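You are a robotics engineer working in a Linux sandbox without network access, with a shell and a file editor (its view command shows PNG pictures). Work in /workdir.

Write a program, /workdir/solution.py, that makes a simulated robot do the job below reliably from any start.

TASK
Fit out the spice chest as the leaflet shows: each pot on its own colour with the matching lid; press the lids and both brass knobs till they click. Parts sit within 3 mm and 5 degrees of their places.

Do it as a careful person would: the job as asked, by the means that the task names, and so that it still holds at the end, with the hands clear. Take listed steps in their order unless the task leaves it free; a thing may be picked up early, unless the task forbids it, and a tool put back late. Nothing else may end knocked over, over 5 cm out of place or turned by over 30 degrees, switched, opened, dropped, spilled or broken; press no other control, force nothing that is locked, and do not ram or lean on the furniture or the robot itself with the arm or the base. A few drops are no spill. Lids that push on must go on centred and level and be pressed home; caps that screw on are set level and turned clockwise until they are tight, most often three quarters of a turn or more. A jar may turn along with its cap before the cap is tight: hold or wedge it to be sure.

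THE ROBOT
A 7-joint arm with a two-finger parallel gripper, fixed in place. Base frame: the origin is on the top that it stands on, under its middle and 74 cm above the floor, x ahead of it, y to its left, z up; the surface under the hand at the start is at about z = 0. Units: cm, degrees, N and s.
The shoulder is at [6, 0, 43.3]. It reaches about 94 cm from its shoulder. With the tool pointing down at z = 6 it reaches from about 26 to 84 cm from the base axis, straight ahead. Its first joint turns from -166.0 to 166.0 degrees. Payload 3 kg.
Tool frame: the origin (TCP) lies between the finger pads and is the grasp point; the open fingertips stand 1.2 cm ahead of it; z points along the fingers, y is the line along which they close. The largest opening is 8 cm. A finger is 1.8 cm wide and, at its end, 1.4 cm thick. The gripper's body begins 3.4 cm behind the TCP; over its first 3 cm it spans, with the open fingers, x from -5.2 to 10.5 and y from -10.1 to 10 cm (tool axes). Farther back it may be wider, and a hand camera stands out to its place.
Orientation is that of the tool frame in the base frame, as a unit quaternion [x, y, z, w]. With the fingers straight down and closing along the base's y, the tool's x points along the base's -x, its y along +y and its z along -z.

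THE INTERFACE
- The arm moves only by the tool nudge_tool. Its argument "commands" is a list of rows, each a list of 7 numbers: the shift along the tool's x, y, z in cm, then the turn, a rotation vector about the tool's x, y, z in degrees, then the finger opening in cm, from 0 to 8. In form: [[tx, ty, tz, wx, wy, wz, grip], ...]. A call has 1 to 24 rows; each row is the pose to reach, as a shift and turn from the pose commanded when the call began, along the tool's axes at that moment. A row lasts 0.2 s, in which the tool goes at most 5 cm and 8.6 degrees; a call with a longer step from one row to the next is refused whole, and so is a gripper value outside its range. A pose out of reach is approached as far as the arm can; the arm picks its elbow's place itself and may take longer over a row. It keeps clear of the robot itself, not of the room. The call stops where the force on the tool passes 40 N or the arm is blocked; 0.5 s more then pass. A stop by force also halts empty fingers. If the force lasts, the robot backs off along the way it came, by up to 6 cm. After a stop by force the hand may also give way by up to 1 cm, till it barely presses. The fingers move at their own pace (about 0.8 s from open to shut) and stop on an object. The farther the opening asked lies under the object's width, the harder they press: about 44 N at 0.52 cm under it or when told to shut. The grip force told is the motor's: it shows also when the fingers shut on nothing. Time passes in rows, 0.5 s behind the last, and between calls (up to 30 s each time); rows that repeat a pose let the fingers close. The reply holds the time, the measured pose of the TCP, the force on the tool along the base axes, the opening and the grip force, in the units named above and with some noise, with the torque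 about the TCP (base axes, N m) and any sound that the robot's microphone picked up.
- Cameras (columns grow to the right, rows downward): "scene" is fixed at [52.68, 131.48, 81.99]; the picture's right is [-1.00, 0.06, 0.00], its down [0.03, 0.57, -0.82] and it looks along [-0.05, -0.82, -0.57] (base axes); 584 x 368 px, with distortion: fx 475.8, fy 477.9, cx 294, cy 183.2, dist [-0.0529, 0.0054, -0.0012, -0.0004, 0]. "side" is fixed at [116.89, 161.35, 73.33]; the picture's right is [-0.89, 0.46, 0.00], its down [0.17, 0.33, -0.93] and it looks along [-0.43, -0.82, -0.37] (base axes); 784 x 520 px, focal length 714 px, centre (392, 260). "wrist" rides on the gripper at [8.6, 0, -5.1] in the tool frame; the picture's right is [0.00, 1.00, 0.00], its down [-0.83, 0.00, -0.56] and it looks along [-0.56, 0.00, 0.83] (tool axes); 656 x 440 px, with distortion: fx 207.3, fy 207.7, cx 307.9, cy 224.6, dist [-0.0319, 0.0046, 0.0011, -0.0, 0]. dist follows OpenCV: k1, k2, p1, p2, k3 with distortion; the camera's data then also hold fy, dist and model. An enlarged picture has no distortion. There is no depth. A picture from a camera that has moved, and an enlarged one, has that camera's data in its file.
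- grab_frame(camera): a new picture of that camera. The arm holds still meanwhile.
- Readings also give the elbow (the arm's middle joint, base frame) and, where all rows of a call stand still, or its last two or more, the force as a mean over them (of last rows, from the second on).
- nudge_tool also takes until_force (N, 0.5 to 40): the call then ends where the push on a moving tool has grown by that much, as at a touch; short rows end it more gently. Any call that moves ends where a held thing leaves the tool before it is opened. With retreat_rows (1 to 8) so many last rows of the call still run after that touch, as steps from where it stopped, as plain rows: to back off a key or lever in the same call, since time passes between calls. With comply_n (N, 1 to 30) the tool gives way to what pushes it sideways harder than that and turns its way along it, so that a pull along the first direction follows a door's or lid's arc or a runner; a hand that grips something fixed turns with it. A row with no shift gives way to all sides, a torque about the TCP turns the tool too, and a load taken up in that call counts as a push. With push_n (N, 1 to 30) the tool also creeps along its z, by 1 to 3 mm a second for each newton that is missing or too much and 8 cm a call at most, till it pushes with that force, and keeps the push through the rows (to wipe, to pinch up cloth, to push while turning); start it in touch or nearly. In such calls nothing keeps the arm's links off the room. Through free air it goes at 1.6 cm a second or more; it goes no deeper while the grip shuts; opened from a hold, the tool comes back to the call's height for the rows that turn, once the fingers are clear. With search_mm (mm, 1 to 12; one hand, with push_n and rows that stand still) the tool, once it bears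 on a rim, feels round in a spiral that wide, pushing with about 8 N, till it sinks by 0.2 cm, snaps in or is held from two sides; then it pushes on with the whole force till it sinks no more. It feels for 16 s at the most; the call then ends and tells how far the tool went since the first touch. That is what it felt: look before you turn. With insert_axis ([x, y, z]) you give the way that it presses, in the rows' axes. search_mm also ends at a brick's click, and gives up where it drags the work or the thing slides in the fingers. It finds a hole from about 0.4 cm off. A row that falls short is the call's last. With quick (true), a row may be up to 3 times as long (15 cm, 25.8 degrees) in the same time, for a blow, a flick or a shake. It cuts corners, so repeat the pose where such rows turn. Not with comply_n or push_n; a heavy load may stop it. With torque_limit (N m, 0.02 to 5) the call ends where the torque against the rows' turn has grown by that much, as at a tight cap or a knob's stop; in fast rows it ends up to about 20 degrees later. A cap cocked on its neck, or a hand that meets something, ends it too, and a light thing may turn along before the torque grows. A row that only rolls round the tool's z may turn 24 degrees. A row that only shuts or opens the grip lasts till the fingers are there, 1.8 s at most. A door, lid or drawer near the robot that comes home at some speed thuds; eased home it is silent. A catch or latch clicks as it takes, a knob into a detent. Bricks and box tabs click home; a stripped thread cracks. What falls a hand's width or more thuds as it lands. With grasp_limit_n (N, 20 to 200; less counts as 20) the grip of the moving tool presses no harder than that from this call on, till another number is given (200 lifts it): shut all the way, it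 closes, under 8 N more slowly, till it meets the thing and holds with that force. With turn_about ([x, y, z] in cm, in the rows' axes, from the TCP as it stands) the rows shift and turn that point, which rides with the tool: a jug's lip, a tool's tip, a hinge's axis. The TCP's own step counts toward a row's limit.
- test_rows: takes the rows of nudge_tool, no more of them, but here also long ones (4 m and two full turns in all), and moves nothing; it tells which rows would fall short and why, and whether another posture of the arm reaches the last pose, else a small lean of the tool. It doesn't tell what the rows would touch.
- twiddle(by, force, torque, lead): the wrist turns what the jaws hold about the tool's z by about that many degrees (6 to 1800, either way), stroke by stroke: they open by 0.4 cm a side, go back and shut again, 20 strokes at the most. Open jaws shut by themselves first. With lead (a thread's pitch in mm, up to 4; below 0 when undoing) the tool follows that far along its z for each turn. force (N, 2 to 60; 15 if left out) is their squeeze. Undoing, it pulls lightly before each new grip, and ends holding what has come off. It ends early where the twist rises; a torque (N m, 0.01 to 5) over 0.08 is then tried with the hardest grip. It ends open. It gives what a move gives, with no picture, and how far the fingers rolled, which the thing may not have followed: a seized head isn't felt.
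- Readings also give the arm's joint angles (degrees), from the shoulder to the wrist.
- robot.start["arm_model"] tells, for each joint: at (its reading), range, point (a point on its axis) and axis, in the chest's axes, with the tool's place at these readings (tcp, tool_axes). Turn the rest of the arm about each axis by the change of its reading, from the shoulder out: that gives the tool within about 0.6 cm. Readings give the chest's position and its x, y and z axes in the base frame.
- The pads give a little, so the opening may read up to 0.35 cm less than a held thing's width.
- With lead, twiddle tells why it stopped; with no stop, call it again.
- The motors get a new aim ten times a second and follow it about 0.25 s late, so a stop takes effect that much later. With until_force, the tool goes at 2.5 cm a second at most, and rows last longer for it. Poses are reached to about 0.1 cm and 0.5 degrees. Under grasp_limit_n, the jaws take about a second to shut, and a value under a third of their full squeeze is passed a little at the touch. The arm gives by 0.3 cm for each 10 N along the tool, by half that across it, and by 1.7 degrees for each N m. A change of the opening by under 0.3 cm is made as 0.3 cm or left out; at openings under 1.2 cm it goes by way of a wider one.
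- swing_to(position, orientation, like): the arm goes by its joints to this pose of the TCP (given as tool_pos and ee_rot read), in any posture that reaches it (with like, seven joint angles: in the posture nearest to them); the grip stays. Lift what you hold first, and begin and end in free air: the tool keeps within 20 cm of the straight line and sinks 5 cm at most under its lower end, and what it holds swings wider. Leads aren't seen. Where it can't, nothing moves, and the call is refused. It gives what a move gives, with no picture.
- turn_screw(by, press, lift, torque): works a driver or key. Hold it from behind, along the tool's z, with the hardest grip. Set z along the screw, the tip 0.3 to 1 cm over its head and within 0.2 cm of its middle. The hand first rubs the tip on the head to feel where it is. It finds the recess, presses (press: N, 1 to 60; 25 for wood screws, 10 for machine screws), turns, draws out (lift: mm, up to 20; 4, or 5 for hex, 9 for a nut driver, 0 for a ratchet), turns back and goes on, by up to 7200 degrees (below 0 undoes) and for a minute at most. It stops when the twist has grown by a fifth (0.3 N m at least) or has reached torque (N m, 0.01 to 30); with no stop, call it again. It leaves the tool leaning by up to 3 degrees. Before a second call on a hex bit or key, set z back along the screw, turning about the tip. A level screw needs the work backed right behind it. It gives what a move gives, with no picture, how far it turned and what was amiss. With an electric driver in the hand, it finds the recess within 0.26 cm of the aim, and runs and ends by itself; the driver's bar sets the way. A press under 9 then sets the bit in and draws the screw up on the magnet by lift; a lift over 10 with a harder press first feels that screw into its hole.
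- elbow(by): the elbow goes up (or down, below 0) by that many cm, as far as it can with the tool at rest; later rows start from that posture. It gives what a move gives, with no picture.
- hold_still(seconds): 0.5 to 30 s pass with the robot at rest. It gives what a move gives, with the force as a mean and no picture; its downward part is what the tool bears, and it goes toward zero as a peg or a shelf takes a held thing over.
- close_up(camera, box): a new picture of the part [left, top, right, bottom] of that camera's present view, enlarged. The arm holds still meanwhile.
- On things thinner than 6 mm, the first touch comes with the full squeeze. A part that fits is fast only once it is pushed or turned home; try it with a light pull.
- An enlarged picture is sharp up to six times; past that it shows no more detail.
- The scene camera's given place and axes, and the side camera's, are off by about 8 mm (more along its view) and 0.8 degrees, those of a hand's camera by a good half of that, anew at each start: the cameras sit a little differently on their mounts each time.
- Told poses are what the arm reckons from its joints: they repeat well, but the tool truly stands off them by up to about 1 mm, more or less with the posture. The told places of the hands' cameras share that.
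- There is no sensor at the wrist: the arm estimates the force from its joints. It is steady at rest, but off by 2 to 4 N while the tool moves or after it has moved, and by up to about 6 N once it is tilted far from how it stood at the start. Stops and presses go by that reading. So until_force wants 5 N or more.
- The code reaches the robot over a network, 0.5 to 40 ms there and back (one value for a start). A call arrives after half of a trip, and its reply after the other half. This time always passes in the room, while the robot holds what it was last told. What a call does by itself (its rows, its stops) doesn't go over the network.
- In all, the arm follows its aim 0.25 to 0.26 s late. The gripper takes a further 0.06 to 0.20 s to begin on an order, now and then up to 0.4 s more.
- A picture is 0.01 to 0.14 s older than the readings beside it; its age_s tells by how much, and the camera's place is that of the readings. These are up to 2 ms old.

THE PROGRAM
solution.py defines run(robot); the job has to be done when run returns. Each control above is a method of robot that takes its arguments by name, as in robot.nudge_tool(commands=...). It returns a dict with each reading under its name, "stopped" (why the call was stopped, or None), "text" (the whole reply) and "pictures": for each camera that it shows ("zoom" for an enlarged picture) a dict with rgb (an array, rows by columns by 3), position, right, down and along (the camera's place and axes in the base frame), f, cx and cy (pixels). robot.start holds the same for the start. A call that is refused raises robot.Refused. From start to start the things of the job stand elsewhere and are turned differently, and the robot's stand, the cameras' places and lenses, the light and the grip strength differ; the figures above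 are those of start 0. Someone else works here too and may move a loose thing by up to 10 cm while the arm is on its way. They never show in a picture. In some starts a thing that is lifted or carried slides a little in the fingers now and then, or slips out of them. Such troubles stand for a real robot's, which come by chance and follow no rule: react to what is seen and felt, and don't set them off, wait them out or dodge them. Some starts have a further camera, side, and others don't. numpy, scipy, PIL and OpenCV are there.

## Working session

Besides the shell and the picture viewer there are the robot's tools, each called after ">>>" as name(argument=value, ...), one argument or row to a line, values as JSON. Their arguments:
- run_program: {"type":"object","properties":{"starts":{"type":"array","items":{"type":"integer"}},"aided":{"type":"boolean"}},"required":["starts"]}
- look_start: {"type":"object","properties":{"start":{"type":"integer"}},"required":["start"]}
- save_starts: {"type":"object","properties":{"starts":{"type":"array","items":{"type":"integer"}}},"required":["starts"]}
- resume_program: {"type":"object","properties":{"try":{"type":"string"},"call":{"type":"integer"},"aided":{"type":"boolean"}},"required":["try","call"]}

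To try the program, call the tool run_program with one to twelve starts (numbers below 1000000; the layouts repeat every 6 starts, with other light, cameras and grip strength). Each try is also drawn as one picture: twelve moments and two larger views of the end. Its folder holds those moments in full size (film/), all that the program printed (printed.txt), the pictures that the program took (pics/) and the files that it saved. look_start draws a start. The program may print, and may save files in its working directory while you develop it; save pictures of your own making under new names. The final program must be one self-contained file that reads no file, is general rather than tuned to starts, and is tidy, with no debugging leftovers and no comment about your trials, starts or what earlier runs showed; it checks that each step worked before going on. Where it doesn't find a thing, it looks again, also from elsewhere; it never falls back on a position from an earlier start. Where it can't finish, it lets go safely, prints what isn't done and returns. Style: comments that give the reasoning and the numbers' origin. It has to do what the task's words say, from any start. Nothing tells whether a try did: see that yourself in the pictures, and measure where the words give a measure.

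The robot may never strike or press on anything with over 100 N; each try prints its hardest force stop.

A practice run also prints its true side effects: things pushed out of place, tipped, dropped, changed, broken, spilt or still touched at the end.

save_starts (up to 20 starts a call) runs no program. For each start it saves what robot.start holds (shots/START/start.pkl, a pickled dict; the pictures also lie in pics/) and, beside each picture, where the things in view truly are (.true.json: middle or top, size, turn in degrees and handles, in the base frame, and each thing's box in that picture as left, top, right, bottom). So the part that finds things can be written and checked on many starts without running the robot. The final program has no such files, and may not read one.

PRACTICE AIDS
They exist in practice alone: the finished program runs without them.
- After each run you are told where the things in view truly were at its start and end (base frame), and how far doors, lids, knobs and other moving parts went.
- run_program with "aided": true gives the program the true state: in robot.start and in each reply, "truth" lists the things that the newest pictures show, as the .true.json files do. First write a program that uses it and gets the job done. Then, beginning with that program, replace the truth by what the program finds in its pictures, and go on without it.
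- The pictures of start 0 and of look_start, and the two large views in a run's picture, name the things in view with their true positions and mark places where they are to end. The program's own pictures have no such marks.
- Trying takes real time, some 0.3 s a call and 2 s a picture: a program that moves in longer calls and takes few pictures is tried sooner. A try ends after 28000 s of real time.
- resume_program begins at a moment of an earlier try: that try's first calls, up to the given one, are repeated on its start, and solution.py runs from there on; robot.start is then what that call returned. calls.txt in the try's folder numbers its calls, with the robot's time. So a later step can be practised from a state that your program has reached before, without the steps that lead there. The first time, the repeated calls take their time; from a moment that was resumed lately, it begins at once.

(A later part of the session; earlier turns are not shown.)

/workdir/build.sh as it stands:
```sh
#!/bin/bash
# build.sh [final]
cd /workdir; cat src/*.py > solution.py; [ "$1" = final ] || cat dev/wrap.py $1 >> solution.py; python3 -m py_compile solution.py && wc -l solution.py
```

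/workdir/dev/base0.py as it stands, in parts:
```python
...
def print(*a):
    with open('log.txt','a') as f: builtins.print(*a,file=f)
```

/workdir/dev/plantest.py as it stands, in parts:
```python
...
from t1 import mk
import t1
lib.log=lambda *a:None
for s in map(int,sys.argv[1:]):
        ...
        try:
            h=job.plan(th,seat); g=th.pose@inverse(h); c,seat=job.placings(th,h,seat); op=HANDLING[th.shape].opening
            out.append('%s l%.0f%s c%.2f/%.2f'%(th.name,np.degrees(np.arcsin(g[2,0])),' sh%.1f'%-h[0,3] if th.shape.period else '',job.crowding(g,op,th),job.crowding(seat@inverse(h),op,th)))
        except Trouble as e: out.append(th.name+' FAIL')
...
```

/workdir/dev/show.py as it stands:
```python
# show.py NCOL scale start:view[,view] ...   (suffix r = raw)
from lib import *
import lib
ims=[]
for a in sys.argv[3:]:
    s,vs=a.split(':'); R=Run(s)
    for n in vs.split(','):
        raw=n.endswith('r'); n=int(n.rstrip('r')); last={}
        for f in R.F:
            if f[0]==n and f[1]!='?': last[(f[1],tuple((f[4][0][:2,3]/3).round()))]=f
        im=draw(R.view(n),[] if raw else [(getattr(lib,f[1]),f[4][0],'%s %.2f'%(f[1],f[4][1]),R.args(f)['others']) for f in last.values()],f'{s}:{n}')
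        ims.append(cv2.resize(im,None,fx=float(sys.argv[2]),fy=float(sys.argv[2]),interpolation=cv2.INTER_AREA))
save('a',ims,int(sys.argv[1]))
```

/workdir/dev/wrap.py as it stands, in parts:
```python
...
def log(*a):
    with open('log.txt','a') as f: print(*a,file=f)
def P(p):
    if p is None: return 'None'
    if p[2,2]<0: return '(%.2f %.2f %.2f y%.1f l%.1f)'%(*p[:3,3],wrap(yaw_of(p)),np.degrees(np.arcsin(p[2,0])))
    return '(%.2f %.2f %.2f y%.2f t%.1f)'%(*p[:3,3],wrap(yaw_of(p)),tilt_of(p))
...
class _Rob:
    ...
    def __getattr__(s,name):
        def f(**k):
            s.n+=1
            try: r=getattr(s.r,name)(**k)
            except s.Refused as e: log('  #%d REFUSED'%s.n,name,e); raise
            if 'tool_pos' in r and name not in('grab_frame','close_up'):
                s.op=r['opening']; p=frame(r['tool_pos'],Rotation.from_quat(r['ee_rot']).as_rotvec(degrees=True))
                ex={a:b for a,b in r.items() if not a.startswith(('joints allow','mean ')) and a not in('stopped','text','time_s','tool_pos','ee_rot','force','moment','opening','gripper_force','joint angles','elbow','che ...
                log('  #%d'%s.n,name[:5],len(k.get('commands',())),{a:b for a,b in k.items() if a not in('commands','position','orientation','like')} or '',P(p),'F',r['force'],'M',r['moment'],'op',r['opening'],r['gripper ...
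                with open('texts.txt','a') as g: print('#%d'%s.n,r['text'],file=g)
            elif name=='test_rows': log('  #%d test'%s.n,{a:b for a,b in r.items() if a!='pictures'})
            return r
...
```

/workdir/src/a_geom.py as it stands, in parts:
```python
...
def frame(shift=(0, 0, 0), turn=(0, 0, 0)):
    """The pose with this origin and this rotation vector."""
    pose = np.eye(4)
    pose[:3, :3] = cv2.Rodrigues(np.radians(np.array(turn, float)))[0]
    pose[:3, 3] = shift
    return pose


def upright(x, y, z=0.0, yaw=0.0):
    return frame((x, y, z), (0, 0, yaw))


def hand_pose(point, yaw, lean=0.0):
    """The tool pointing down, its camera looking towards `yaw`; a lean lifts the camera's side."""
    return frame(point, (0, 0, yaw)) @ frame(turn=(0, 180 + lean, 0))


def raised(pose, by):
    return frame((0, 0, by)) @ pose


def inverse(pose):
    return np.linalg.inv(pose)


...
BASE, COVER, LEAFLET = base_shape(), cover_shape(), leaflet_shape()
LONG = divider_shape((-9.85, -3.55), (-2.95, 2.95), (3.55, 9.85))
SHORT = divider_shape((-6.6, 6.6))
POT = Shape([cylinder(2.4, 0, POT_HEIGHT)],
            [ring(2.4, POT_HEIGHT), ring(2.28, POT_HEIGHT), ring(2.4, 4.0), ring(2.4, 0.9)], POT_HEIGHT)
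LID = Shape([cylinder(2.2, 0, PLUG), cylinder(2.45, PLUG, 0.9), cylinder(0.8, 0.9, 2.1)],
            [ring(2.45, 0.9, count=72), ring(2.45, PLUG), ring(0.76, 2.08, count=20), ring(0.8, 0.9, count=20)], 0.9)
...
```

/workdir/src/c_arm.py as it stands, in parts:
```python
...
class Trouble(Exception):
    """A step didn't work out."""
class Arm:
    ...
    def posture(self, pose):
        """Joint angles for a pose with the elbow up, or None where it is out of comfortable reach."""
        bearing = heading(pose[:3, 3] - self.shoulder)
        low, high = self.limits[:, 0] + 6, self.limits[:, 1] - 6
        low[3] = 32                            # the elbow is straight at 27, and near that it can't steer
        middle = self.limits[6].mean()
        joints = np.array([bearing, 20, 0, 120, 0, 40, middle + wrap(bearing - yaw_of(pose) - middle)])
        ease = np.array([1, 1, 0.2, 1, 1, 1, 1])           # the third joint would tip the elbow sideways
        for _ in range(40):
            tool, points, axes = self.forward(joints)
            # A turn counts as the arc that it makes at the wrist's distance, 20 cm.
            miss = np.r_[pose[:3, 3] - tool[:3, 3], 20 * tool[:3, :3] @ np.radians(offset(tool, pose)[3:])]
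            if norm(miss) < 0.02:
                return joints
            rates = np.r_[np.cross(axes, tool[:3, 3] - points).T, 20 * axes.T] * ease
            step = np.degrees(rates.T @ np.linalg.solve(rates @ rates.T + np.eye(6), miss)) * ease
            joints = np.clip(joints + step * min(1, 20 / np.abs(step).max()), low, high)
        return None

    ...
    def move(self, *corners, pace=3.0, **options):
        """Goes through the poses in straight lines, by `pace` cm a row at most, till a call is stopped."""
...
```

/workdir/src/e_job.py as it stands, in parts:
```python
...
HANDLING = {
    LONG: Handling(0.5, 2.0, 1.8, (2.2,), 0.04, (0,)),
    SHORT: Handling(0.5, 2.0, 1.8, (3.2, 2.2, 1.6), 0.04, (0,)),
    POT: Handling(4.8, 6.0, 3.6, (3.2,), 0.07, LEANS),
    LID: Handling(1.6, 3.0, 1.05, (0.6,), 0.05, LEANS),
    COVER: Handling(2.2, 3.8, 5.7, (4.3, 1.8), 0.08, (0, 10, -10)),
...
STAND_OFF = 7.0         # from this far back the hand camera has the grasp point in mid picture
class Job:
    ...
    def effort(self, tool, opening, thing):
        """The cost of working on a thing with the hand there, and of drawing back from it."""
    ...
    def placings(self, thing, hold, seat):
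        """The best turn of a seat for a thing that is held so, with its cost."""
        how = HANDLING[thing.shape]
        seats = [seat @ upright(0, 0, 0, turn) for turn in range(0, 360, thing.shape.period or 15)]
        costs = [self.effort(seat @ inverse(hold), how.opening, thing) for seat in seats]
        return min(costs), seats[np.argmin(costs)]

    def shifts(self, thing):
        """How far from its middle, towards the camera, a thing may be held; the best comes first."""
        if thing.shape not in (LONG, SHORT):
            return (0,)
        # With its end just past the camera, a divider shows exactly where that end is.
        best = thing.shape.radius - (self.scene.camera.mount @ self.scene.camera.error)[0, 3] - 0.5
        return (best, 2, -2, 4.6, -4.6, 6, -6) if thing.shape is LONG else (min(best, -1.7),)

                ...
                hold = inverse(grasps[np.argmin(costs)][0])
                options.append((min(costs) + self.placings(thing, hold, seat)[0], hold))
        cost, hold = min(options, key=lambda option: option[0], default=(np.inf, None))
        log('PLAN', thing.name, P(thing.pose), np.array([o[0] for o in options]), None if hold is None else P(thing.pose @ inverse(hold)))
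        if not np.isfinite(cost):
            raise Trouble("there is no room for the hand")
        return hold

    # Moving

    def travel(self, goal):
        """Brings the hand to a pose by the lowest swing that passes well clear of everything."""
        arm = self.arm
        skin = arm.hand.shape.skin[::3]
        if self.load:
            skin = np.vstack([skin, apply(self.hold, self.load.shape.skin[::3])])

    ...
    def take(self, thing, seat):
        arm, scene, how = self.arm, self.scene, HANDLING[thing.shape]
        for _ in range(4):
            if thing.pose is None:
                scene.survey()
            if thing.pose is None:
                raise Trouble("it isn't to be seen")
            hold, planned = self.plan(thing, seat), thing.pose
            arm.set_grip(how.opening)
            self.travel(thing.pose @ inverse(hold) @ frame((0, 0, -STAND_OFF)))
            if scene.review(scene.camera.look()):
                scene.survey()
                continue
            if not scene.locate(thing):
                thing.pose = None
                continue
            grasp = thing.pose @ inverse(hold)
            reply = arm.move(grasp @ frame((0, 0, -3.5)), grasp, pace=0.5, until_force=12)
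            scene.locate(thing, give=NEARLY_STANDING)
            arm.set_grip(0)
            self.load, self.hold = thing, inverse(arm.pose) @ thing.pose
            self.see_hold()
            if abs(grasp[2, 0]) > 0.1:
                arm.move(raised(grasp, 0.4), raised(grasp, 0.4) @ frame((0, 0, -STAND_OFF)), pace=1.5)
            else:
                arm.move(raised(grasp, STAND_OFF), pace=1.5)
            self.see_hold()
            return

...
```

```bash
cd /workdir && python3 - <<'E'
s=open('src/e_job.py').read()
i=s.index('    def shifts(self'); j=s.index('    # Moving')
s=s[:i]+'''    def grasps(self, thing, lean):
        """The ways of taking a thing with that lean: the tool's pose on it, the hold, the extra cost."""
        how, camera = HANDLING[thing.shape], self.scene.camera
        sin, cos = np.sin(np.radians(lean)), np.cos(np.radians(lean))
        # The pads' middle (0.3 past the TCP) lies on the part's axis, their lowest corner at `tips`.
        tool, rolls = hand_pose((0.3 * sin, 0, how.tips + 1.2 * cos + 0.9 * abs(sin)), 0, lean), (0,)
        if thing.shape in (LONG, SHORT):
            # With its end just past the camera, a divider shows exactly where that end is. Next
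            # to the leaflet the hand rolls away, and the divider leans over in its rack.
            tool[0, 3] = (camera.mount @ camera.error)[0, 3] + 0.5 - thing.shape.radius
            rolls = (0, -4, 4, -7, 7, -10, 10)
        turned = [upright(0, 0, 0, turn) @ tool for turn in range(0, 360, thing.shape.period or 15)]
        return [(frame(turn=(roll, 0, 0)) @ tool, inverse(tool), abs(roll) / 4) for tool in turned for roll in rolls]

    def plan(self, thing, seat):
        """The grasp and hold that are best for both taking a thing and putting it in."""
        how, options = HANDLING[thing.shape], []
        for lean in how.leans:
            if any(option[0] < abs(lean) / 8 + 0.5 for option in options):
                break
            cost, grasp, hold = min(((extra + self.effort(thing.pose @ grasp, how.opening, thing), grasp, hold)
                                     for grasp, hold, extra in self.grasps(thing, lean)), key=lambda option: option[0])
            if np.isfinite(cost):
                options.append((abs(lean) / 8 + cost + self.placings(thing, hold, seat)[0], grasp, hold))
        cost, grasp, hold = min(options, key=lambda option: option[0], default=(np.inf, None, None))
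        log('PLAN', thing.name, P(thing.pose), np.array([o[0] for o in options]), None if hold is None else P(thing.pose @ grasp))
        if not np.isfinite(cost):
            raise Trouble("there is no room for the hand")
        return grasp, hold

'''+s[j:]
s=s.replace("hold, planned = self.plan(thing, seat), thing.pose","grasp, hold = self.plan(thing, seat)").replace("self.travel(thing.pose @ inverse(hold) @","self.travel(thing.pose @ grasp @").replace("grasp = thing.pose @ inverse(hold)","grasp = thing.pose @ grasp")
s=s.replace("self.load, self.hold = thing, inverse(arm.pose) @ thing.pose","self.load, self.hold = thing, hold")
s=s.replace('''            if abs(grasp[2, 0]) > 0.1:
                arm.move(raised(grasp, 0.4), raised(grasp, 0.4) @ frame((0, 0, -STAND_OFF)), pace=1.5)
            else:
                arm.move(raised(grasp, STAND_OFF), pace=1.5)
''','''            if thing.shape in (POT, COVER):
                arm.move(raised(grasp, STAND_OFF), pace=1.5)
            else:
                arm.move(raised(grasp, 0.4), raised(grasp, 0.4) @ frame((0, 0, -STAND_OFF)), pace=1.5)
''')
open('src/e_job.py','w').write(s)
s=open('dev/plantest.py').read()
s=s.replace("h=job.plan(th,seat); g=th.pose@inverse(h)","g,h=job.plan(th,seat); g=th.pose@g").replace("' sh%.1f'%-h[0,3]","' roll%.0f'%np.degrees(g[2,1])").replace("lib.log=lambda *a:None","lib.log=lambda *a:print(*a) if 'knob' in a[1] else None")
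s=s.replace("        try:\n","        if th.shape in (POT,LID) and FAST: th.pose=seat; continue\n        try:\n").replace("import t1\n","import t1,os\nFAST=os.environ.get('FAST')\n")
open('dev/plantest.py','w').write(s)
E
sed -i 's/self.limits\[:, 0\] + 6, self.limits\[:, 1\] - 6/self.limits[:, 0] + 3, self.limits[:, 1] - 3/' src/c_arm.py; FAST=1 python3 dev/plantest.py 1 9 4; ./build.sh
```

```text
PLAN first knob (-2.90 -21.80 0.00 y0.00 t0.0) [4.34 5.16 4.46 4.31 5.4  5.33] (-2.95 -21.89 1.89 y-120.0 l20.0)
PLAN second knob (-6.20 -27.40 0.00 y0.00 t0.0) [ inf 4.07  inf 5.15  inf 6.02  inf] (-6.23 -27.45 1.79 y60.0 l-10.0)
1 7s long divider l-0 roll4 c0.34/0.04; first short divider l-0 roll0 c0.08/0.07; second short divider l-0 roll0 c0.04/0.09; cover l-0 roll0 c0.05/0.07; first knob l20 c0.20/0.19; second knob l-10 c0.11/0.48
PLAN first knob (16.50 6.60 0.00 y0.00 t0.0) [8.61 7.09  inf] (16.70 6.60 1.94 y0.0 l42.0)
PLAN second knob (26.00 -15.50 0.00 y0.00 t0.0) [3.95 4.13  inf  inf] (26.04 -15.54 1.79 y135.0 l-10.0)
9 5s long divider l-0 roll0 c0.07/0.03; first short divider l-0 roll0 c0.06/0.07; second short divider l-0 roll0 c0.03/0.09; cover l-0 roll0 c0.04/0.07; first knob l42 c0.20/0.15; second knob l-10 c0.11/0.48
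PLAN first knob (15.50 6.00 0.00 y0.00 t0.0) [inf] (15.72 6.00 1.92 y0.0 l48.0)
PLAN second knob (16.80 -5.00 0.00 y0.00 t0.0) [inf inf] (16.99 -5.05 1.94 y-15.0 l42.0)
4 3s long divider l-0 roll0 c0.07/0.04; first short divider l-0 roll0 c0.07/0.08; second short divider l-0 roll0 c0.03/0.09; cover l-0 roll0 c0.10/0.07; first knob FAIL; second knob FAIL
1128 solution.py
```

>>> run_program(
  starts=[14,1],
)

```text
start 14: the program ran to its end; ended at 633 s after 612 calls; force stops 1, the hardest at 40 N; side effects: none; picture: runs/012_start14/film.png
truly, at the start (base frame, cm): teak chest base middle [49.7, 20.6, 3.0], turned -141.0 degrees; long divider middle [42.4, -12.4, 2.1], turned -148.0 degrees; short divider middle [38.2, -5.6, 2.1], turned -148.0 degrees; short divider middle [40.3, -9.0, 2.1], turned -148.0 degrees; brown spice pot middle [79.6, 41.7, 2.5], turned -165.0 degrees; red spice pot middle [76.7, 25.5, 2.5], turned -120.0 degrees; yellow spice pot middle [60.1, 39.8, 2.5], turned -133.0 degrees; green spice pot middle [64.1, 33.3, 2.5], turned -148.0 degrees; black spice pot middle [53.0, 47.9, 2.5], turned -105.0 degrees; chest cover middle [64.9, 7.9, 3.9], turned -137.0 degrees; white spice pot middle [61.2, 54.8, 2.5], turned -130.0 degrees; red pot lid middle [19.4, 0.3, 1.1], turned -148.0 degrees; brown pot lid middle [31.9, 26.0, 1.1], turned -164.0 degrees; white pot lid middle [33.4, -0.2, 1.1], turned -124.0 degrees; green pot lid middle [20.1, 11.2, 1.1], turned -170.0 degrees; black pot lid middle [36.9, 6.3, 1.1], turned -131.0 degrees
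truly, at the end (base frame, cm): teak chest base middle [49.7, 20.6, 3.0], turned -141.0 degrees; long divider middle [49.7, 20.6, 3.6], turned -141.0 degrees; short divider middle [52.2, 22.7, 3.6], turned -51.0 degrees; short divider middle [47.2, 18.6, 3.6], turned -51.0 degrees; brown spice pot middle [46.8, 14.0, 4.5], turned 9.0 degrees; red spice pot middle [56.5, 22.0, 4.5], turned -141.0 degrees; yellow spice pot middle [51.9, 18.1, 4.5], turned 176.0 degrees; green spice pot middle [47.6, 22.8, 4.5], turned -139.0 degrees; black spice pot middle [42.9, 18.8, 4.5], turned -65.0 degrees; chest cover middle [64.9, 7.9, 3.9], turned -137.0 degrees; white spice pot middle [52.7, 27.3, 4.5], turned -136.0 degrees; red pot lid middle [19.4, 0.3, 1.1], turned -148.0 degrees; brown pot lid middle [46.8, 14.0, 7.5], turned -81.0 degrees; white pot lid middle [33.4, -0.2, 1.1], turned -124.0 degrees; green pot lid middle [20.1, 11.2, 1.1], turned -170.0 degrees; black pot lid middle [36.9, 6.3, 1.1], turned -131.0 degrees
<run_path>.Trouble: lost

start 1: the program ran to its end; ended at 423 s after 413 calls; force stops 0; side effects: sc lid brown is still touched; picture: runs/012_start1/film.png
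truly, at the start (base frame, cm): teak chest base middle [40.4, -20.5, 3.0], turned -179.0 degrees; long divider middle [21.1, -41.3, 2.1], turned -178.0 degrees; short divider middle [20.7, -33.3, 2.1], turned -178.0 degrees; short divider middle [20.9, -37.3, 2.1], turned -178.0 degrees; brown spice pot middle [78.9, -31.6, 2.5], turned -164.0 degrees; red spice pot middle [69.9, -31.3, 2.5], turned -166.0 degrees; yellow spice pot middle [56.0, -3.0, 2.5], turned -161.0 degrees; green spice pot middle [60.8, -16.1, 2.5], turned 178.0 degrees; black spice pot middle [68.7, -9.9, 2.5], turned -179.0 degrees; chest cover middle [50.7, -38.2, 3.9], turned 180.0 degrees; white spice pot middle [79.6, -15.2, 2.5], turned 153.0 degrees; red pot lid middle [17.1, -6.3, 1.1], turned -171.0 degrees; brown pot lid middle [28.5, -5.9, 1.1], turned 174.0 degrees; white pot lid middle [10.6, -27.4, 1.1], turned -167.0 degrees; green pot lid middle [17.7, -14.6, 1.1], turned -143.0 degrees; black pot lid middle [20.8, -23.9, 1.1], turned -174.0 degrees
truly, at the end (base frame, cm): teak chest base middle [40.4, -20.5, 3.0], turned -179.0 degrees; long divider middle [40.4, -20.5, 3.6], turned 1.0 degrees; short divider middle [43.7, -20.5, 3.6], turned -89.0 degrees; short divider middle [37.2, -20.6, 3.6], turned -89.0 degrees; brown spice pot middle [33.7, -23.7, 4.5], turned 168.0 degrees; red spice pot middle [47.1, -23.6, 4.5], turned 180.0 degrees; yellow spice pot middle [40.6, -23.7, 4.5], turned 155.0 degrees; green spice pot middle [40.5, -17.2, 4.5], turned -166.0 degrees; black spice pot middle [34.0, -17.6, 4.5], turned -116.0 degrees; chest cover middle [50.7, -38.2, 3.9], turned 180.0 degrees; white spice pot middle [46.8, -17.2, 4.5], turned 169.0 degrees;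 red pot lid middle [17.1, -6.3, 1.1], turned -171.0 degrees; brown pot lid middle [29.3, -6.8, 8.3], turned 174.0 degrees; white pot lid middle [10.6, -27.4, 1.1], turned -167.0 degrees; green pot lid middle [17.7, -14.6, 1.1], turned -143.0 degrees; black pot lid middle [20.8, -23.9, 1.1], turned -174.0 degrees
<run_path>.Trouble: there is no clear way
```

```bash
cd /workdir && ./lg 14 | grep -E '^(PLAN|MISS|LEDGE|LEFT|SEATED)' | awk '/^MISS/{printf "M%s ",$2;next} /^LEDGE/{printf "L%s:%s ",$2,$3;next} /^LEFT/{printf "left%s,%s ",$2,$3;next} /^PLAN/{next} {print}'; echo; ./lg 1 | grep -E '^(PLAN|MISS|LEDGE|LEFT|SEATED)' | awk '/^MISS/{printf "M%s ",$2;next} /^LEDGE/{printf "L%s:%s ",$2,$3;next} /^LEFT/{printf "left%s,%s ",$2,$3;next} /^PLAN/{next} {print}'; echo;  ./lg 14 | sed -n '/PLAN red pot/,/SEATED/p' | sed 's/ M \[[^]]*\]//' | cut -c1-130 | grep -v 'nudge [1-9]  '; ./lg 14 | sed -n '/PLAN brown lid/,$p' | sed 's/ M \[[^]]*\]//' | cut -c1-200 | grep -v 'nudge [2-9]  ' | head -50
```

```text
M0.046 M0.050 M0.039 L2.2:-0.44 left-0.02,0.02 SEATED long divider [-0.05  0.07  0.16  0.85  0.45 -0.19]
M0.060 M0.091 M0.137 M0.069 M0.106 L3.2:-0.44 L2.2:-0.29 L1.6:-0.30 left0.17,0.34 SEATED first short divider [-0.07 -0.08  0.21 -0.72  1.73 -0.18]
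M0.069 M0.049 M0.035 L3.2:-0.48 L2.2:-0.33 L1.6:-0.36 left0.07,0.31 SEATED second short divider [-0.05 -0.08  0.2  -0.37  1.81  0.03]
M0.160 M0.056 L3.2:-0.41 left0.14,0.18 SEATED brown pot [ 0.03 -0.04  0.13  0.05  0.44 -0.  ]
M0.116 M0.057 L3.2:-0.11 M0.146 M0.241 M0.026 L3.2:-0.06 M0.144 M0.224 M0.033 L3.2:-0.18 M0.099 M0.149 M0.318 M0.015 L3.2:-0.06 M0.373 M0.073 M0.090 M0.047 L3.2:-0.06 M0.054 left-0.01,0.08 SEATED yellow pot [-0.04  0.01  0.1   0.2  -0.01 -0.  ]
M0.172 M0.042 L3.2:-0.10 M0.305 M0.200 M0.059 L3.2:-0.10 M0.322 M0.055 L3.2:-0.14 M0.076 M0.294 M0.055 L3.2:-0.14 M0.304 M0.132 M0.017 L3.2:-0.11 M0.312 M0.103 M0.074 M0.044 left-0.13,0.20 SEATED red pot [-0.38  0.18 -0.13  1.51  3.96 -0.02]
M0.114 M0.059 L3.2:-0.17 M0.303 M0.069 L3.2:-0.12 M0.447 M0.049 L3.2:-0.13 M0.379 M0.031 L3.2:-0.15 M0.262 M0.096 M0.081 M0.026 L3.2:-0.17 M0.418 M0.045 left-0.11,0.17 SEATED black pot [ 0.11 -0.35 -0.02 -2.23 -0.61 -0.02]
M0.101 M0.044 L3.2:-0.10 M0.339 M0.037 L3.2:-0.10 M0.391 M0.089 M0.039 L3.2:-0.14 M0.397 M0.022 L3.2:-0.10 M0.348 M0.079 M0.071 M0.029 L3.2:-0.10 M0.396 M0.022 left-0.13,0.19 SEATED green pot [-0.24 -0.26  0.13  0.17 -0.11  0.  ]
M0.065 L3.2:-0.19 M0.153 M0.078 M0.037 L3.2:-0.20 M0.091 M0.103 M0.066 L3.2:-0.38 left0.09,0.10 SEATED white pot [ 0.05 -0.01  0.11  0.19 -0.    0.  ]
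M0.045 L0.6:-0.36 left0.10,0.13 left-0.07, SEATED brown lid [ 0.04  0.05 -0.03  0.52 -0.18  0.  ]
M0.056 M0.058 M0.013 L0.6:-0.50 left0.05,0.09 left-0.18, SEATED yellow lid [ 0.09 -0.03  0.01  0.37 -0.47 -0.  ]

M0.040 M0.074 M0.051 M0.086 M0.058 L2.2:-0.37 left-0.01,0.03 SEATED long divider [ 0.04 -0.01  0.03  0.32 -0.   -0.17]
M0.046 M0.094 M0.122 M0.127 M0.038 L3.2:-0.16 M0.113 M0.040 L3.2:-0.30 L2.2:0.08 M0.155 M0.175 M0.076 M0.081 M0.084 L2.2:-0.35 L1.6:-0.42 left0.03,0.12 SEATED first short divider [-0.07  0.07  0.15  0.72  1.41 -0.25]
M0.051 M0.088 M0.095 M0.090 M0.094 L3.2:0.07 M0.140 M0.087 M0.070 M0.077 M0.112 L3.2:0.15 M0.175 M0.073 M0.121 M0.059 M0.047 L3.2:-0.38 L2.2:-0.06 M0.088 M0.120 M0.184 M0.087 M0.094 L2.2:-0.42 L1.6:-0.35 left0.03,0.14 SEATED second short divider [-0.13 -0.04  0.18  0.08  1.57 -0.41]
M0.075 M0.064 L3.2:-0.19 M0.307 M0.088 M0.030 L3.2:-0.22 left0.12,0.18 SEATED brown pot [-0.44  0.09  0.13 -0.19 -0.24  0.01]
M0.073 M0.215 M0.224 M0.010 L3.2:-0.39 left0.05,0.06 SEATED yellow pot [ 0.06 -0.01  0.06 -0.03 -0.02  0.  ]
M0.057 L3.2:-0.35 left0.08,0.10 SEATED red pot [ 0.04 -0.05  0.14 -0.06  0.05  0.01]
M0.039 L3.2:-0.19 M0.237 M0.040 L3.2:-0.23 left0.03,0.07 SEATED black pot [ 0.08 -0.27  0.1   0.15 -0.08  0.01]
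M0.064 L3.2:-0.39 left0.04,0.06 SEATED green pot [ 0.04 -0.02  0.1  -0.23  0.1   0.  ]
M0.065 L3.2:-0.22 left0.07,0.09 SEATED white pot [-0.04 -0.11  0.08  0.2  -0.23 -0.  ]

PLAN red pot (76.76 25.30 -0.00 y0.00 t0.0) [1.] (76.76 25.30 4.80 y60.0 l0.0)
  #254 swing 0  (76.73 25.37 11.78 y59.8 l0.3) F [-0.3, -0.2, -1.4] op 5.97 0.0 t 248.8 [ 19  62   1  68  -2  50 -39]  {'stops so 
   fit v121 locate POT (76.75 25.41 0.00 y-0.00 t0.0) s0.80 v1.00 d [-0.01  0.1   0.    0.   -0.   -0.  ]
  #257 nudge 16 {'until_force': 12} (76.79 25.40 4.77 y59.8 l0.2) F [0.5, -0.7, -0.1] op 5.97 0.0 t 252.7   {'stops so far': '1, t
   fit v122 locate POT (76.73 25.38 -0.01 y-0.00 t0.1) s0.79 v1.00 d [-0.02 -0.02 -0.01  0.14  0.02 -0.  ]
HOLD [ 0.04 -0.03 -0.01  0.47 -0.07  0.  ] s0.80 (76.83 25.35 -0.02 y-0.15 t0.3) v123
HOLD [ 0.05 -0.   -0.01 -0.02  0.11  0.01] s0.82 (76.80 25.37 6.90 y-0.14 t0.3) v124
  #263 swing 0  (56.80 22.25 13.47 y39.0 l0.4) F [0.4, -0.3, -2.6] op 4.74 40.0 t 258.6 [ 24  32   0 124   0  24 -15]  {'stops so 
HOLD [ 0.13  0.2  -0.15  0.62 -0.58  0.  ] s0.62 (57.04 22.30 8.50 y-20.98 t0.8) v125
   fit v125 locate BASE (49.71 20.54 -0.05 y38.72 t0.0) s0.78 v0.47 d [-0.05  0.01 -0.    0.    0.   -0.09]
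HOLD [ 0.12  0.16 -0.11  0.51 -0.81 -0.04] s0.59 (56.97 22.18 5.38 y-21.01 t1.0) v126
   fit v126 locate BASE (49.72 20.55 -0.05 y38.78 t0.0) s0.77 v0.40 d [ 0.02  0.    0.    0.   -0.    0.06]
MISS 0.172 [-0.16 -0.17 -3.43 -0.56  0.86  0.  ]
HOLD [-0.03 -0.01  0.01  0.19  0.12  0.03] s0.60 (56.77 22.07 5.51 y-20.85 t0.0) v127
   fit v127 locate BASE (49.70 20.55 -0.04 y38.77 t0.0) s0.78 v0.40 d [-0.02  0.01  0.01  0.   -0.   -0.02]
MISS 0.042 [ 0.03  0.02 -3.55  0.01  0.02 -0.  ]
  #271 nudge 7 {'until_force': 9} (56.54 22.00 9.84 y39.2 l2.1) F [0.7, -0.3, -1.1] op 4.74 39.5 t 266.7   {'stops so far': '1, th
HOLD [-0.25 -0.32  0.21 -1.2   1.58  0.01] s0.72 (56.43 21.88 4.98 y-20.82 t2.0) v128
LEDGE 3.2 -0.10
HOLD [ 0.14  0.23 -0.15  1.01 -0.48  0.02] s0.60 (57.04 22.28 5.27 y-20.94 t1.2) v129
   fit v129 locate BASE (49.72 20.53 -0.06 y38.79 t0.0) s0.77 v0.39 d [ 0.   -0.02 -0.02 -0.   -0.    0.03]
MISS 0.305 [-0.14 -0.34 -3.32 -1.15  0.33  0.  ]
HOLD [ 0.12  0.13 -0.05  0.33 -0.87 -0.04] s0.60 (57.00 22.19 5.33 y-20.98 t1.1) v130
   fit v130 locate BASE (49.72 20.57 -0.05 y38.80 t0.0) s0.78 v0.39 d [ 0.02  0.03  0.01  0.   -0.    0.01]
MISS 0.200 [-0.2  -0.16 -3.37 -0.27  1.02  0.  ]
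HOLD [-0.01 -0.04 -0.   -0.21 -0.17 -0.02] s0.60 (56.78 22.10 5.38 y-20.98 t0.3) v131
   fit v131 locate BASE (49.72 20.55 -0.05 y38.78 t0.0) s0.78 v0.40 d [-0.01 -0.02  0.   -0.   -0.   -0.03]
MISS 0.059 [ 0.03  0.01 -3.42  0.19  0.19 -0.  ]
  #282 nudge 6 {'until_force': 9} (56.52 22.03 9.81 y39.0 l2.1) F [0.2, -0.4, -1.7] op 4.74 39.7 t 276.7   {'stops so far': '1, th
HOLD [-0.27 -0.33  0.23 -1.18  1.57  0.02] s0.71 (56.40 21.90 4.97 y-20.95 t1.9) v132
LEDGE 3.2 -0.10
HOLD [ 0.15  0.3  -0.12  1.56 -0.46  0.06] s0.59 (57.01 22.33 5.25 y-20.93 t1.5) v133
   fit v133 locate BASE (49.71 20.54 -0.04 y38.80 t0.0) s0.77 v0.39 d [-0.01  0.    0.    0.   -0.    0.02]
MISS 0.322 [-0.11 -0.39 -3.28 -1.48  0.25  0.  ]
HOLD [-0.03 -0.03 -0.06 -0.19  0.06  0.01] s0.59 (56.75 22.03 5.39 y-20.89 t0.2) v134
   fit v134 locate BASE (49.69 20.53 -0.04 y38.79 t0.0) s0.77 v0.40 d [-0.02  0.   -0.   -0.   -0.   -0.01]
MISS 0.055 [ 0.02  0.06 -3.44  0.17  0.07 -0.  ]
  #290 nudge 6 {'until_force': 9} (56.60 22.00 9.77 y39.1 l1.7) F [0.0, -0.8, -1.2] op 4.74 39.9 t 284.1   {'stops so far': '1, th
HOLD [-0.08 -0.29  0.2  -1.49  0.28 -0.05] s0.73 (56.58 21.79 4.94 y-20.94 t1.7) v135
LEDGE 3.2 -0.14
HOLD [-0.01  0.09 -0.08  0.38  0.2   0.03] s0.62 (56.74 22.14 5.33 y-20.95 t0.3) v136
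   fit v136 locate BASE (49.70 20.56 -0.05 y38.79 t0.0) s0.78 v0.39 d [ 0.03  0.01 -0.   -0.   -0.    0.01]
MISS 0.076 [ 0.09 -0.01 -3.37 -0.02 -0.3  -0.  ]
HOLD [ 0.14  0.27 -0.07  1.34 -0.58  0.04] s0.58 (56.97 22.34 5.34 y-20.91 t1.4) v137
   fit v137 locate BASE (49.71 20.56 -0.04 y38.77 t0.0) s0.77 v0.40 d [ 0.   -0.01  0.01  0.   -0.   -0.02]
MISS 0.294 [-0.08 -0.37 -3.37 -1.36  0.27  0.  ]
HOLD [ 0.1  -0.01 -0.05 -0.51 -0.89 -0.07] s0.60 (56.87 22.03 5.37 y-20.96 t1.1) v138
   fit v138 locate BASE (49.73 20.54 -0.04 y38.76 t0.0) s0.78 v0.39 d [ 0.01 -0.02 -0.   -0.   -0.   -0.01]
MISS 0.055 [-0.1   0.06 -3.41  0.51  0.98 -0.  ]
  #301 nudge 6 {'until_force': 9} (56.59 22.03 9.77 y39.1 l1.8) F [-0.6, -0.8, 0.7] op 4.74 40.1 t 294.1   {'stops so far': '1, th
HOLD [-0.2  -0.33  0.22 -1.15  1.17 -0.02] s0.73 (56.58 21.83 4.95 y-20.98 t1.7) v139
LEDGE 3.2 -0.14
HOLD [ 0.12  0.31 -0.19  1.28 -0.39  0.04] s0.60 (57.04 22.32 5.22 y-20.98 t1.3) v140
   fit v140 locate BASE (49.73 20.56 -0.05 y38.77 t0.0) s0.77 v0.39 d [ 0.01  0.01 -0.01 -0.   -0.    0.01]
MISS 0.304 [-0.13 -0.35 -3.26 -1.23  0.31  0.  ]
HOLD [ 0.16  0.05 -0.07  0.08 -1.15 -0.11] s0.61 (56.94 22.05 5.30 y-21.10 t1.3) v141
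   fit v141 locate BASE (49.71 20.54 -0.06 y38.79 t0.0) s0.76 v0.39 d [-0.03 -0.01 -0.01 -0.   -0.    0.02]
MISS 0.132 [-0.21 -0.03 -3.35 -0.11  1.29  0.  ]
HOLD [ 0.02 -0.01  0.02 -0.08 -0.03 -0.02] s0.62 (56.81 22.09 5.41 y-21.10 t0.2) v142
   fit v142 locate BASE (49.71 20.55 -0.03 y38.76 t0.0) s0.77 v0.40 d [ 0.01  0.01  0.02  0.   -0.   -0.03]
MISS 0.017 [ 0.01  0.01 -3.44  0.2  -0.01  0.  ]
  #312 nudge 6 {'until_force': 9} (56.55 21.97 9.84 y39.0 l2.4) F [0.4, -1.0, -0.8] op 4.74 40.0 t 304.5   {'stops so far': '1, th
HOLD [-0.33 -0.3   0.21 -1.05  1.69  0.11] s0.68 (56.42 21.88 4.97 y-20.98 t2.1) v143
LEDGE 3.2 -0.11
HOLD [ 0.11  0.29 -0.13  1.35 -0.37  0.05] s0.60 (57.01 22.32 5.27 y-20.97 t1.3) v144
   fit v144 locate BASE (49.70 20.55 -0.03 y38.78 t0.0) s0.77 v0.39 d [-0.01  0.01 -0.   -0.   -0.    0.02]
MISS 0.312 [-0.12 -0.36 -3.29 -1.29  0.23  0.  ]
HOLD [ 0.15 -0.   -0.04 -0.34 -0.95 -0.1 ] s0.62 (56.91 22.06 5.33 y-21.04 t1.0) v145
   fit v145 locate BASE (49.71 20.55 -0.04 y38.81 t0.0) s0.77 v0.40 d [ 0.   -0.01 -0.   -0.    0.    0.03]
MISS 0.103 [-0.16 -0.   -3.36  0.1   1.01 -0.  ]
HOLD [-0.04  0.02 -0.06  0.26 -0.01  0.04] s0.60 (56.77 22.15 5.34 y-20.90 t0.3) v146
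   fit v146 locate BASE (49.69 20.54 -0.06 y38.78 t0.0) s0.78 v0.40 d [-0.02  0.01 -0.02 -0.   -0.   -0.03]
MISS 0.074 [ 0.05 -0.07 -3.39 -0.32 -0.02 -0.  ]
HOLD [ 0.03 -0.04  0.06 -0.24 -0.17 -0.05] s0.62 (56.81 22.08 5.43 y-21.05 t0.4) v147
   fit v147 locate BASE (49.70 20.54 -0.04 y38.75 t0.0) s0.79 v0.40 d [ 0.   -0.01  0.01  0.   -0.   -0.03]
MISS 0.044 [-0.02  0.   -3.47  0.26  0.29 -0.  ]
  #326 nudge 19 {'until_force': 10} (56.54 22.02 6.88 y39.2 l2.3) F [-0.2, -0.6, 0.6] op 4.74 39.7 t 319.8   {'stops so far': '1, 
HOLD [-0.23 -0.32  0.24 -1.41  1.43 -0.02] s0.73 (56.43 21.84 2.07 y-20.95 t2.1) v148
LEFT -0.13 0.20
   fit v149 locate POT (56.39 21.97 1.83 y38.68 t4.2) s0.52 v0.93 d [-0.38  0.18 -0.13  1.51  3.96 -0.02]
SEATED red pot [-0.38  0.18 -0.13  1.51  3.96 -0.02]
PLAN brown lid (31.96 26.05 -0.00 y0.00 t0.0) [1.14] (31.96 26.05 2.25 y0.0 l-0.0)
  #518 nudge 1  (52.63 26.99 13.63 y83.9 l-0.4) F [0.3, -0.8, -3.2] op 2.99 0.0 t 512.6   {'stops so far': '1, the hardest at 40 N'}
  #519 swing 0  (31.97 26.07 10.00 y0.2 l-0.2) F [0.7, -0.2, -0.6] op 2.99 0.2 t 515.7 [ 46  23   0 157   3   0  43]  {'stops so far': '1, the hardest at 40 N'}
  #520 nudge 1  (31.98 26.05 9.21 y0.3 l-0.1) F [1.2, -0.4, -1.1] op 2.99 0.0 t 516.4   {'stops so far': '1, the hardest at 40 N'}
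   fit v224 locate LID (31.92 25.91 -0.00 y0.03 t0.0) s0.77 v1.00 d [-0.04 -0.14 -0.    0.    0.    0.03]
  #523 nudge 16 {'until_force': 12} (31.89 25.88 2.22 y0.3 l-0.2) F [0.3, -1.5, -0.9] op 2.99 0.0 t 520.2   {'stops so far': '1, the hardest at 40 N'}
   fit v225 locate LID (31.94 25.89 -0.08 y0.03 t0.1) s0.76 v0.79 d [ 0.03 -0.02 -0.08  0.01 -0.06 -0.  ]
  #525 nudge 1  (31.89 25.89 2.22 y-0.2 l-0.2) F [0.3, -1.5, -1.0] op 1.48 40.0 t 521.4   {'stops so far': '1, the hardest at 40 N'}
HOLD [ 0.09 -0.05 -0.05 -0.03  0.03 -0.  ] s0.70 (31.99 25.84 -0.08 y-0.23 t0.2) v226
HOLD [-0.09 -0.01  0.03 -0.02  1.21 -0.  ] s0.61 (31.88 25.78 7.38 y-0.23 t1.1) v227
  #529 nudge 1  (31.88 25.86 12.01 y-0.2 l-0.1) F [-0.4, 0.9, -1.0] op 1.48 40.2 t 524.5   {'stops so far': '1, the hardest at 40 N'}
  #530 swing 0  (46.70 13.84 12.77 y83.4 l-1.0) F [0.0, 1.1, -1.6] op 1.48 40.3 t 528.0 [ 18  21   1 148   3  10 -68]  {'stops so far': '1, the hardest at 40 N'}
HOLD [-0.13 -0.03  0.05  0.14 -0.15 -0.02] s0.60 (46.78 13.74 10.56 y83.33 t0.2) v228
   fit v228 locate POT (46.87 13.84 1.99 y38.80 t0.0) s0.75 v0.84 d [ 0.03 -0.08  0.02 -0.   -0.    0.  ]
HOLD [ 0.01  0.   -0.    0.07 -0.22 -0.  ] s0.65 (46.85 13.87 7.32 y83.33 t0.4) v229
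   fit v229 locate POT (46.89 13.85 2.00 y38.80 t0.0) s0.60 v0.67 d [ 0.01 -0.    0.01 -0.    0.    0.  ]
MISS 0.045 [-0.02 -0.05 -0.92 -0.3   0.18  0.  ]
  #535 nudge 6 {'until_force': 9} (46.79 13.97 8.85 y83.4 l-1.0) F [0.1, 0.2, -0.8] op 1.48 39.8 t 532.7   {'stops so far': '1, the hardest at 40 N'}
HOLD [ 0.04  0.02 -0.03  0.06 -0.69 -0.  ] s0.69 (46.85 13.92 6.60 y83.33 t0.9) v230
LEDGE 0.6 -0.36
  #537 nudge 3 {'until_force': 10} (46.83 13.98 8.75 y83.4 l-1.0) F [0.2, 0.0, -1.2] op 1.48 40.2 t 534.1  row 3: touch as was asked; the commanded pose now lies on the row's line, as far along as the
HOLD [-0.02 -0.01  0.01 -0.15  0.47  0.01] s0.71 (46.90 13.91 6.51 y83.33 t0.4) v231
LEFT 0.10 0.13
  #539 nudge 11 {'until_force': 25} (46.83 13.95 8.58 y83.4 l-1.1) F [0.5, 0.2, -0.8] op 1.48 39.7 t 537.2  row 11: touch as was asked; the commanded pose now lies on the row's line, as far along as t
LEFT -0.07
  #540 nudge 1  (46.82 13.94 8.63 y83.4 l-1.1) F [0.6, 0.3, -2.6] op 1.48 39.7 t 537.9   {'stops so far': '1, the hardest at 40 N'}
HOLD [ 0.03  0.03  0.05 -0.11  0.73 -0.  ] s0.68 (46.88 13.90 6.44 y83.33 t0.3) v232
  #542 nudge 1  (46.83 13.98 8.64 y83.4 l-1.1) F [0.7, 0.3, -1.6] op 2.98 0.1 t 538.9   {'stops so far': '1, the hardest at 40 N'}
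   fit v233 locate LID (46.88 13.91 6.37 y38.80 t0.5) s0.78 v1.00 d [ 0.04  0.05 -0.03  0.52 -0.18  0.  ]
SEATED brown lid [ 0.04  0.05 -0.03  0.52 -0.18  0.  ]
PLAN yellow lid (27.65 -6.71 -0.00 y-0.00 t0.0) [2.69 2.43] (27.70 -6.70 2.39 y15.0 l10.0)
  #545 nudge 1  (46.75 13.82 15.64 y83.4 l-1.1) F [0.5, -0.1, -1.8] op 2.98 0.0 t 542.5   {'stops so far': '1, the hardest at 40 N'}
  #546 swing 0  (28.89 -6.36 9.98 y14.8 l10.0) F [0.7, -0.7, -1.0] op 2.98 0.0 t 545.4 [-19  18  -9 167 -64   4  22]  {'stops so far': '1, the hardest at 40 N'}
  #547 nudge 1  (28.92 -6.34 9.30 y14.9 l10.0) F [0.2, -0.7, -0.3] op 2.98 0.0 t 546.1   {'stops so far': '1, the hardest at 40 N'}
   fit v235 locate LID (27.61 -6.83 -0.00 y-0.00 t0.0) s0.40 v1.00 d [-0.04 -0.12 -0.    0.    0.   -0.  ]
  #551 swing 0  (49.51 20.27 30.98 y25.3 l21.9) F [-0.1, -0.3, -1.8] op 2.98 0.0 t 556.1 [ 25  10   0 122   0  70   0]  {'stops so far': '1, the hardest at 40 N'}
   fit v237 search LID (27.68 -6.71 -0.00 y-0.00 t0.0) s0.78 v1.00 d [-0.03 -0.03 -0.    0.   -0.   -0.  ]
PLAN yellow lid (27.68 -6.71 -0.00 y-0.00 t0.0) [2.69 2.43] (27.73 -6.70 2.39 y15.0 l10.0)
  #554 nudge 1  (49.50 20.24 30.96 y25.2 l22.0) F [-0.1, -0.2, -1.7] op 2.98 0.0 t 559.9   {'stops so far': '1, the hardest at 40 N'}
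  #555 swing 0  (28.86 -6.33 9.99 y15.2 l9.9) F [0.6, -1.1, -1.1] op 2.98 0.0 t 562.1 [-19  18  -9 168 -64   4  21]  {'stops so far': '1, the hardest at 40 N'}
  #556 nudge 1  (28.92 -6.41 9.28 y15.3 l10.0) F [0.5, -1.0, -0.8] op 2.98 0.1 t 562.8   {'stops so far': '1, the hardest at 40 N'}
   fit v239 locate LID (27.61 -6.81 -0.00 y-0.00 t0.0) s0.39 v1.00 d [-0.07 -0.1  -0.    0.    0.   -0.  ]
  #560 swing 0  (49.53 20.27 31.03 y24.9 l22.1) F [-0.1, -0.6, -1.1] op 2.98 0.1 t 574.0 [ 25  10   0 122   0  70   0]  {'stops so far': '1, the hardest at 40 N'}
   fit v241 search LID (27.68 -6.68 -0.00 y-0.00 t0.0) s0.80 v1.00 d [-0.05 -0.07 -0.    0.   -0.   -0.  ]
PLAN yellow lid (27.68 -6.68 -0.00 y-0.00 t0.0) [2.69 2.43] (27.73 -6.67 2.39 y15.0 l10.0)
  #563 nudge 1  (49.54 20.27 31.03 y25.1 l22.1) F [-0.1, -0.6, -1.1] op 2.98 0.1 t 577.2   {'stops so far': '1, the hardest at 40 N'}
  #564 swing 0  (28.87 -6.35 9.96 y15.0 l10.1) F [-0.3, -0.4, -1.8] op 2.98 0.1 t 579.5 [-18  18  -9 168 -64   4  21]  {'stops so far': '1, the hardest at 40 N'}
  #565 nudge 1  (28.90 -6.32 9.31 y15.0 l10.1) F [-0.5, -0.2, -1.0] op 2.98 0.1 t 580.2   {'stops so far': '1, the hardest at 40 N'}
   fit v243 locate LID (27.64 -6.81 -0.00 y0.00 t0.0) s0.39 v1.00 d [-0.04 -0.12  0.    0.    0.    0.01]
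  #569 swing 0  (49.54 20.30 30.96 y25.0 l22.2) F [-0.1, -0.3, -1.0] op 2.98 0.1 t 589.8 [ 25  10   0 122   0  70   0]  {'stops so far': '1, the hardest at 40 N'}
```

```bash
cd /workdir && sed -i "s/('joints allow','mean ')/('joints allow','mean ','stop')/; s/'touch')/'touch')[:44]/" dev/wrap.py && cat > sm <<'E'
#!/bin/bash
/workdir/lg $1 | grep -E '^(PLAN|MISS|LEDGE|LEFT|SEATED|TROUBLE|NOTE)' | awk '/^MISS/{printf "M%.0f ",$2*100;next} /^LEDGE/{printf "L%s ",$3;next} /^LEFT/{printf "left%s,%s ",$2,$3;next} /^PLAN/{printf "P%s ",$NF;next} {print}' | tr -s ' '
E
chmod +x sm; ./lg 14 | grep -B3 -m1 'stops so far' | cut -c1-260; ./lg 14 texts.txt | grep -i -E 'click|sound|thud|heard|left the' | sort | uniq -c; ./lg 14 | tail -22 | grep -E '#|PLAN|fit' | cut -c1-150;  python3 dev/show.py 3 0.9 14:124,126,128,229,235,233
```

```text
HOLD [-0.03  0.03 -0.04 -0.26 -0.02  0.01] s0.61 (51.75 18.07 5.37 y-51.40 t0.2) v117
   fit v117 locate BASE (49.75 20.56 -0.05 y38.81 t0.0) s0.73 v0.43 d [ 0.03  0.02  0.03  0.   -0.    0.03]
MISS 0.054 [ 0.06  0.02 -3.42  0.17 -0.1   0.  ]
  #248 nudge 19 {'until_force': 10} (51.71 18.04 6.81 y38.9 l0.1) F [1.2, -0.9, -1.1] M [0.02, 0.08, -0.02] op 4.67 39.4 t 242.5  row 19: the force on the tool passed its limit at 40 N (the readings are from after the stop); the commanded pose is now the measu
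      2 heard: snap
  #605 nudge 1  (53.03 18.60 15.61 y23.7 l10.3) F [0.8, -0.3, -1.8] M [0.0, -0.07, -0.23] op 2.98 0.1 t 626.7   {'stops so far': '1, the hardest at 40
  #606 swing 0  (23.56 0.32 10.03 y-0.0 l35.2) F [1.0, 0.2, -0.8] M [-0.05, -0.1, -0.03] op 2.98 0.2 t 628.5 [  2  17  -1 168   2  30  -1]  {'stops so
  #607 nudge 1  (23.63 0.39 8.28 y-0.0 l35.2) F [-0.2, -0.8, -0.1] M [0.15, -0.09, -0.18] op 2.98 0.1 t 629.2   {'stops so far': '1, the hardest at 40
   fit v260 locate LID (19.36 0.26 -0.00 y-0.00 t0.0) s0.87 v1.00 d [-0.09 -0.13  0.   -0.   -0.    0.  ]
  #610 nudge 16 {'until_force': 12} (21.15 0.27 4.89 y0.1 l35.2) F [1.8, -0.4, 0.0] M [0.08, -0.11, -0.19] op 2.98 0.1 t 632.1   {'out of reach, appro
   fit v261 locate LID (19.34 0.23 0.02 y-0.00 t0.0) s0.88 v0.97 d [-0.02 -0.04  0.02 -0.04 -0.01 -0.  ]
  #612 nudge 1  (21.15 0.27 4.89 y0.1 l35.2) F [1.7, -0.4, 0.0] M [0.08, -0.11, -0.18] op 0.0 31.8 t 633.3   {'stops so far': '1, the hardest at 40 N'
```

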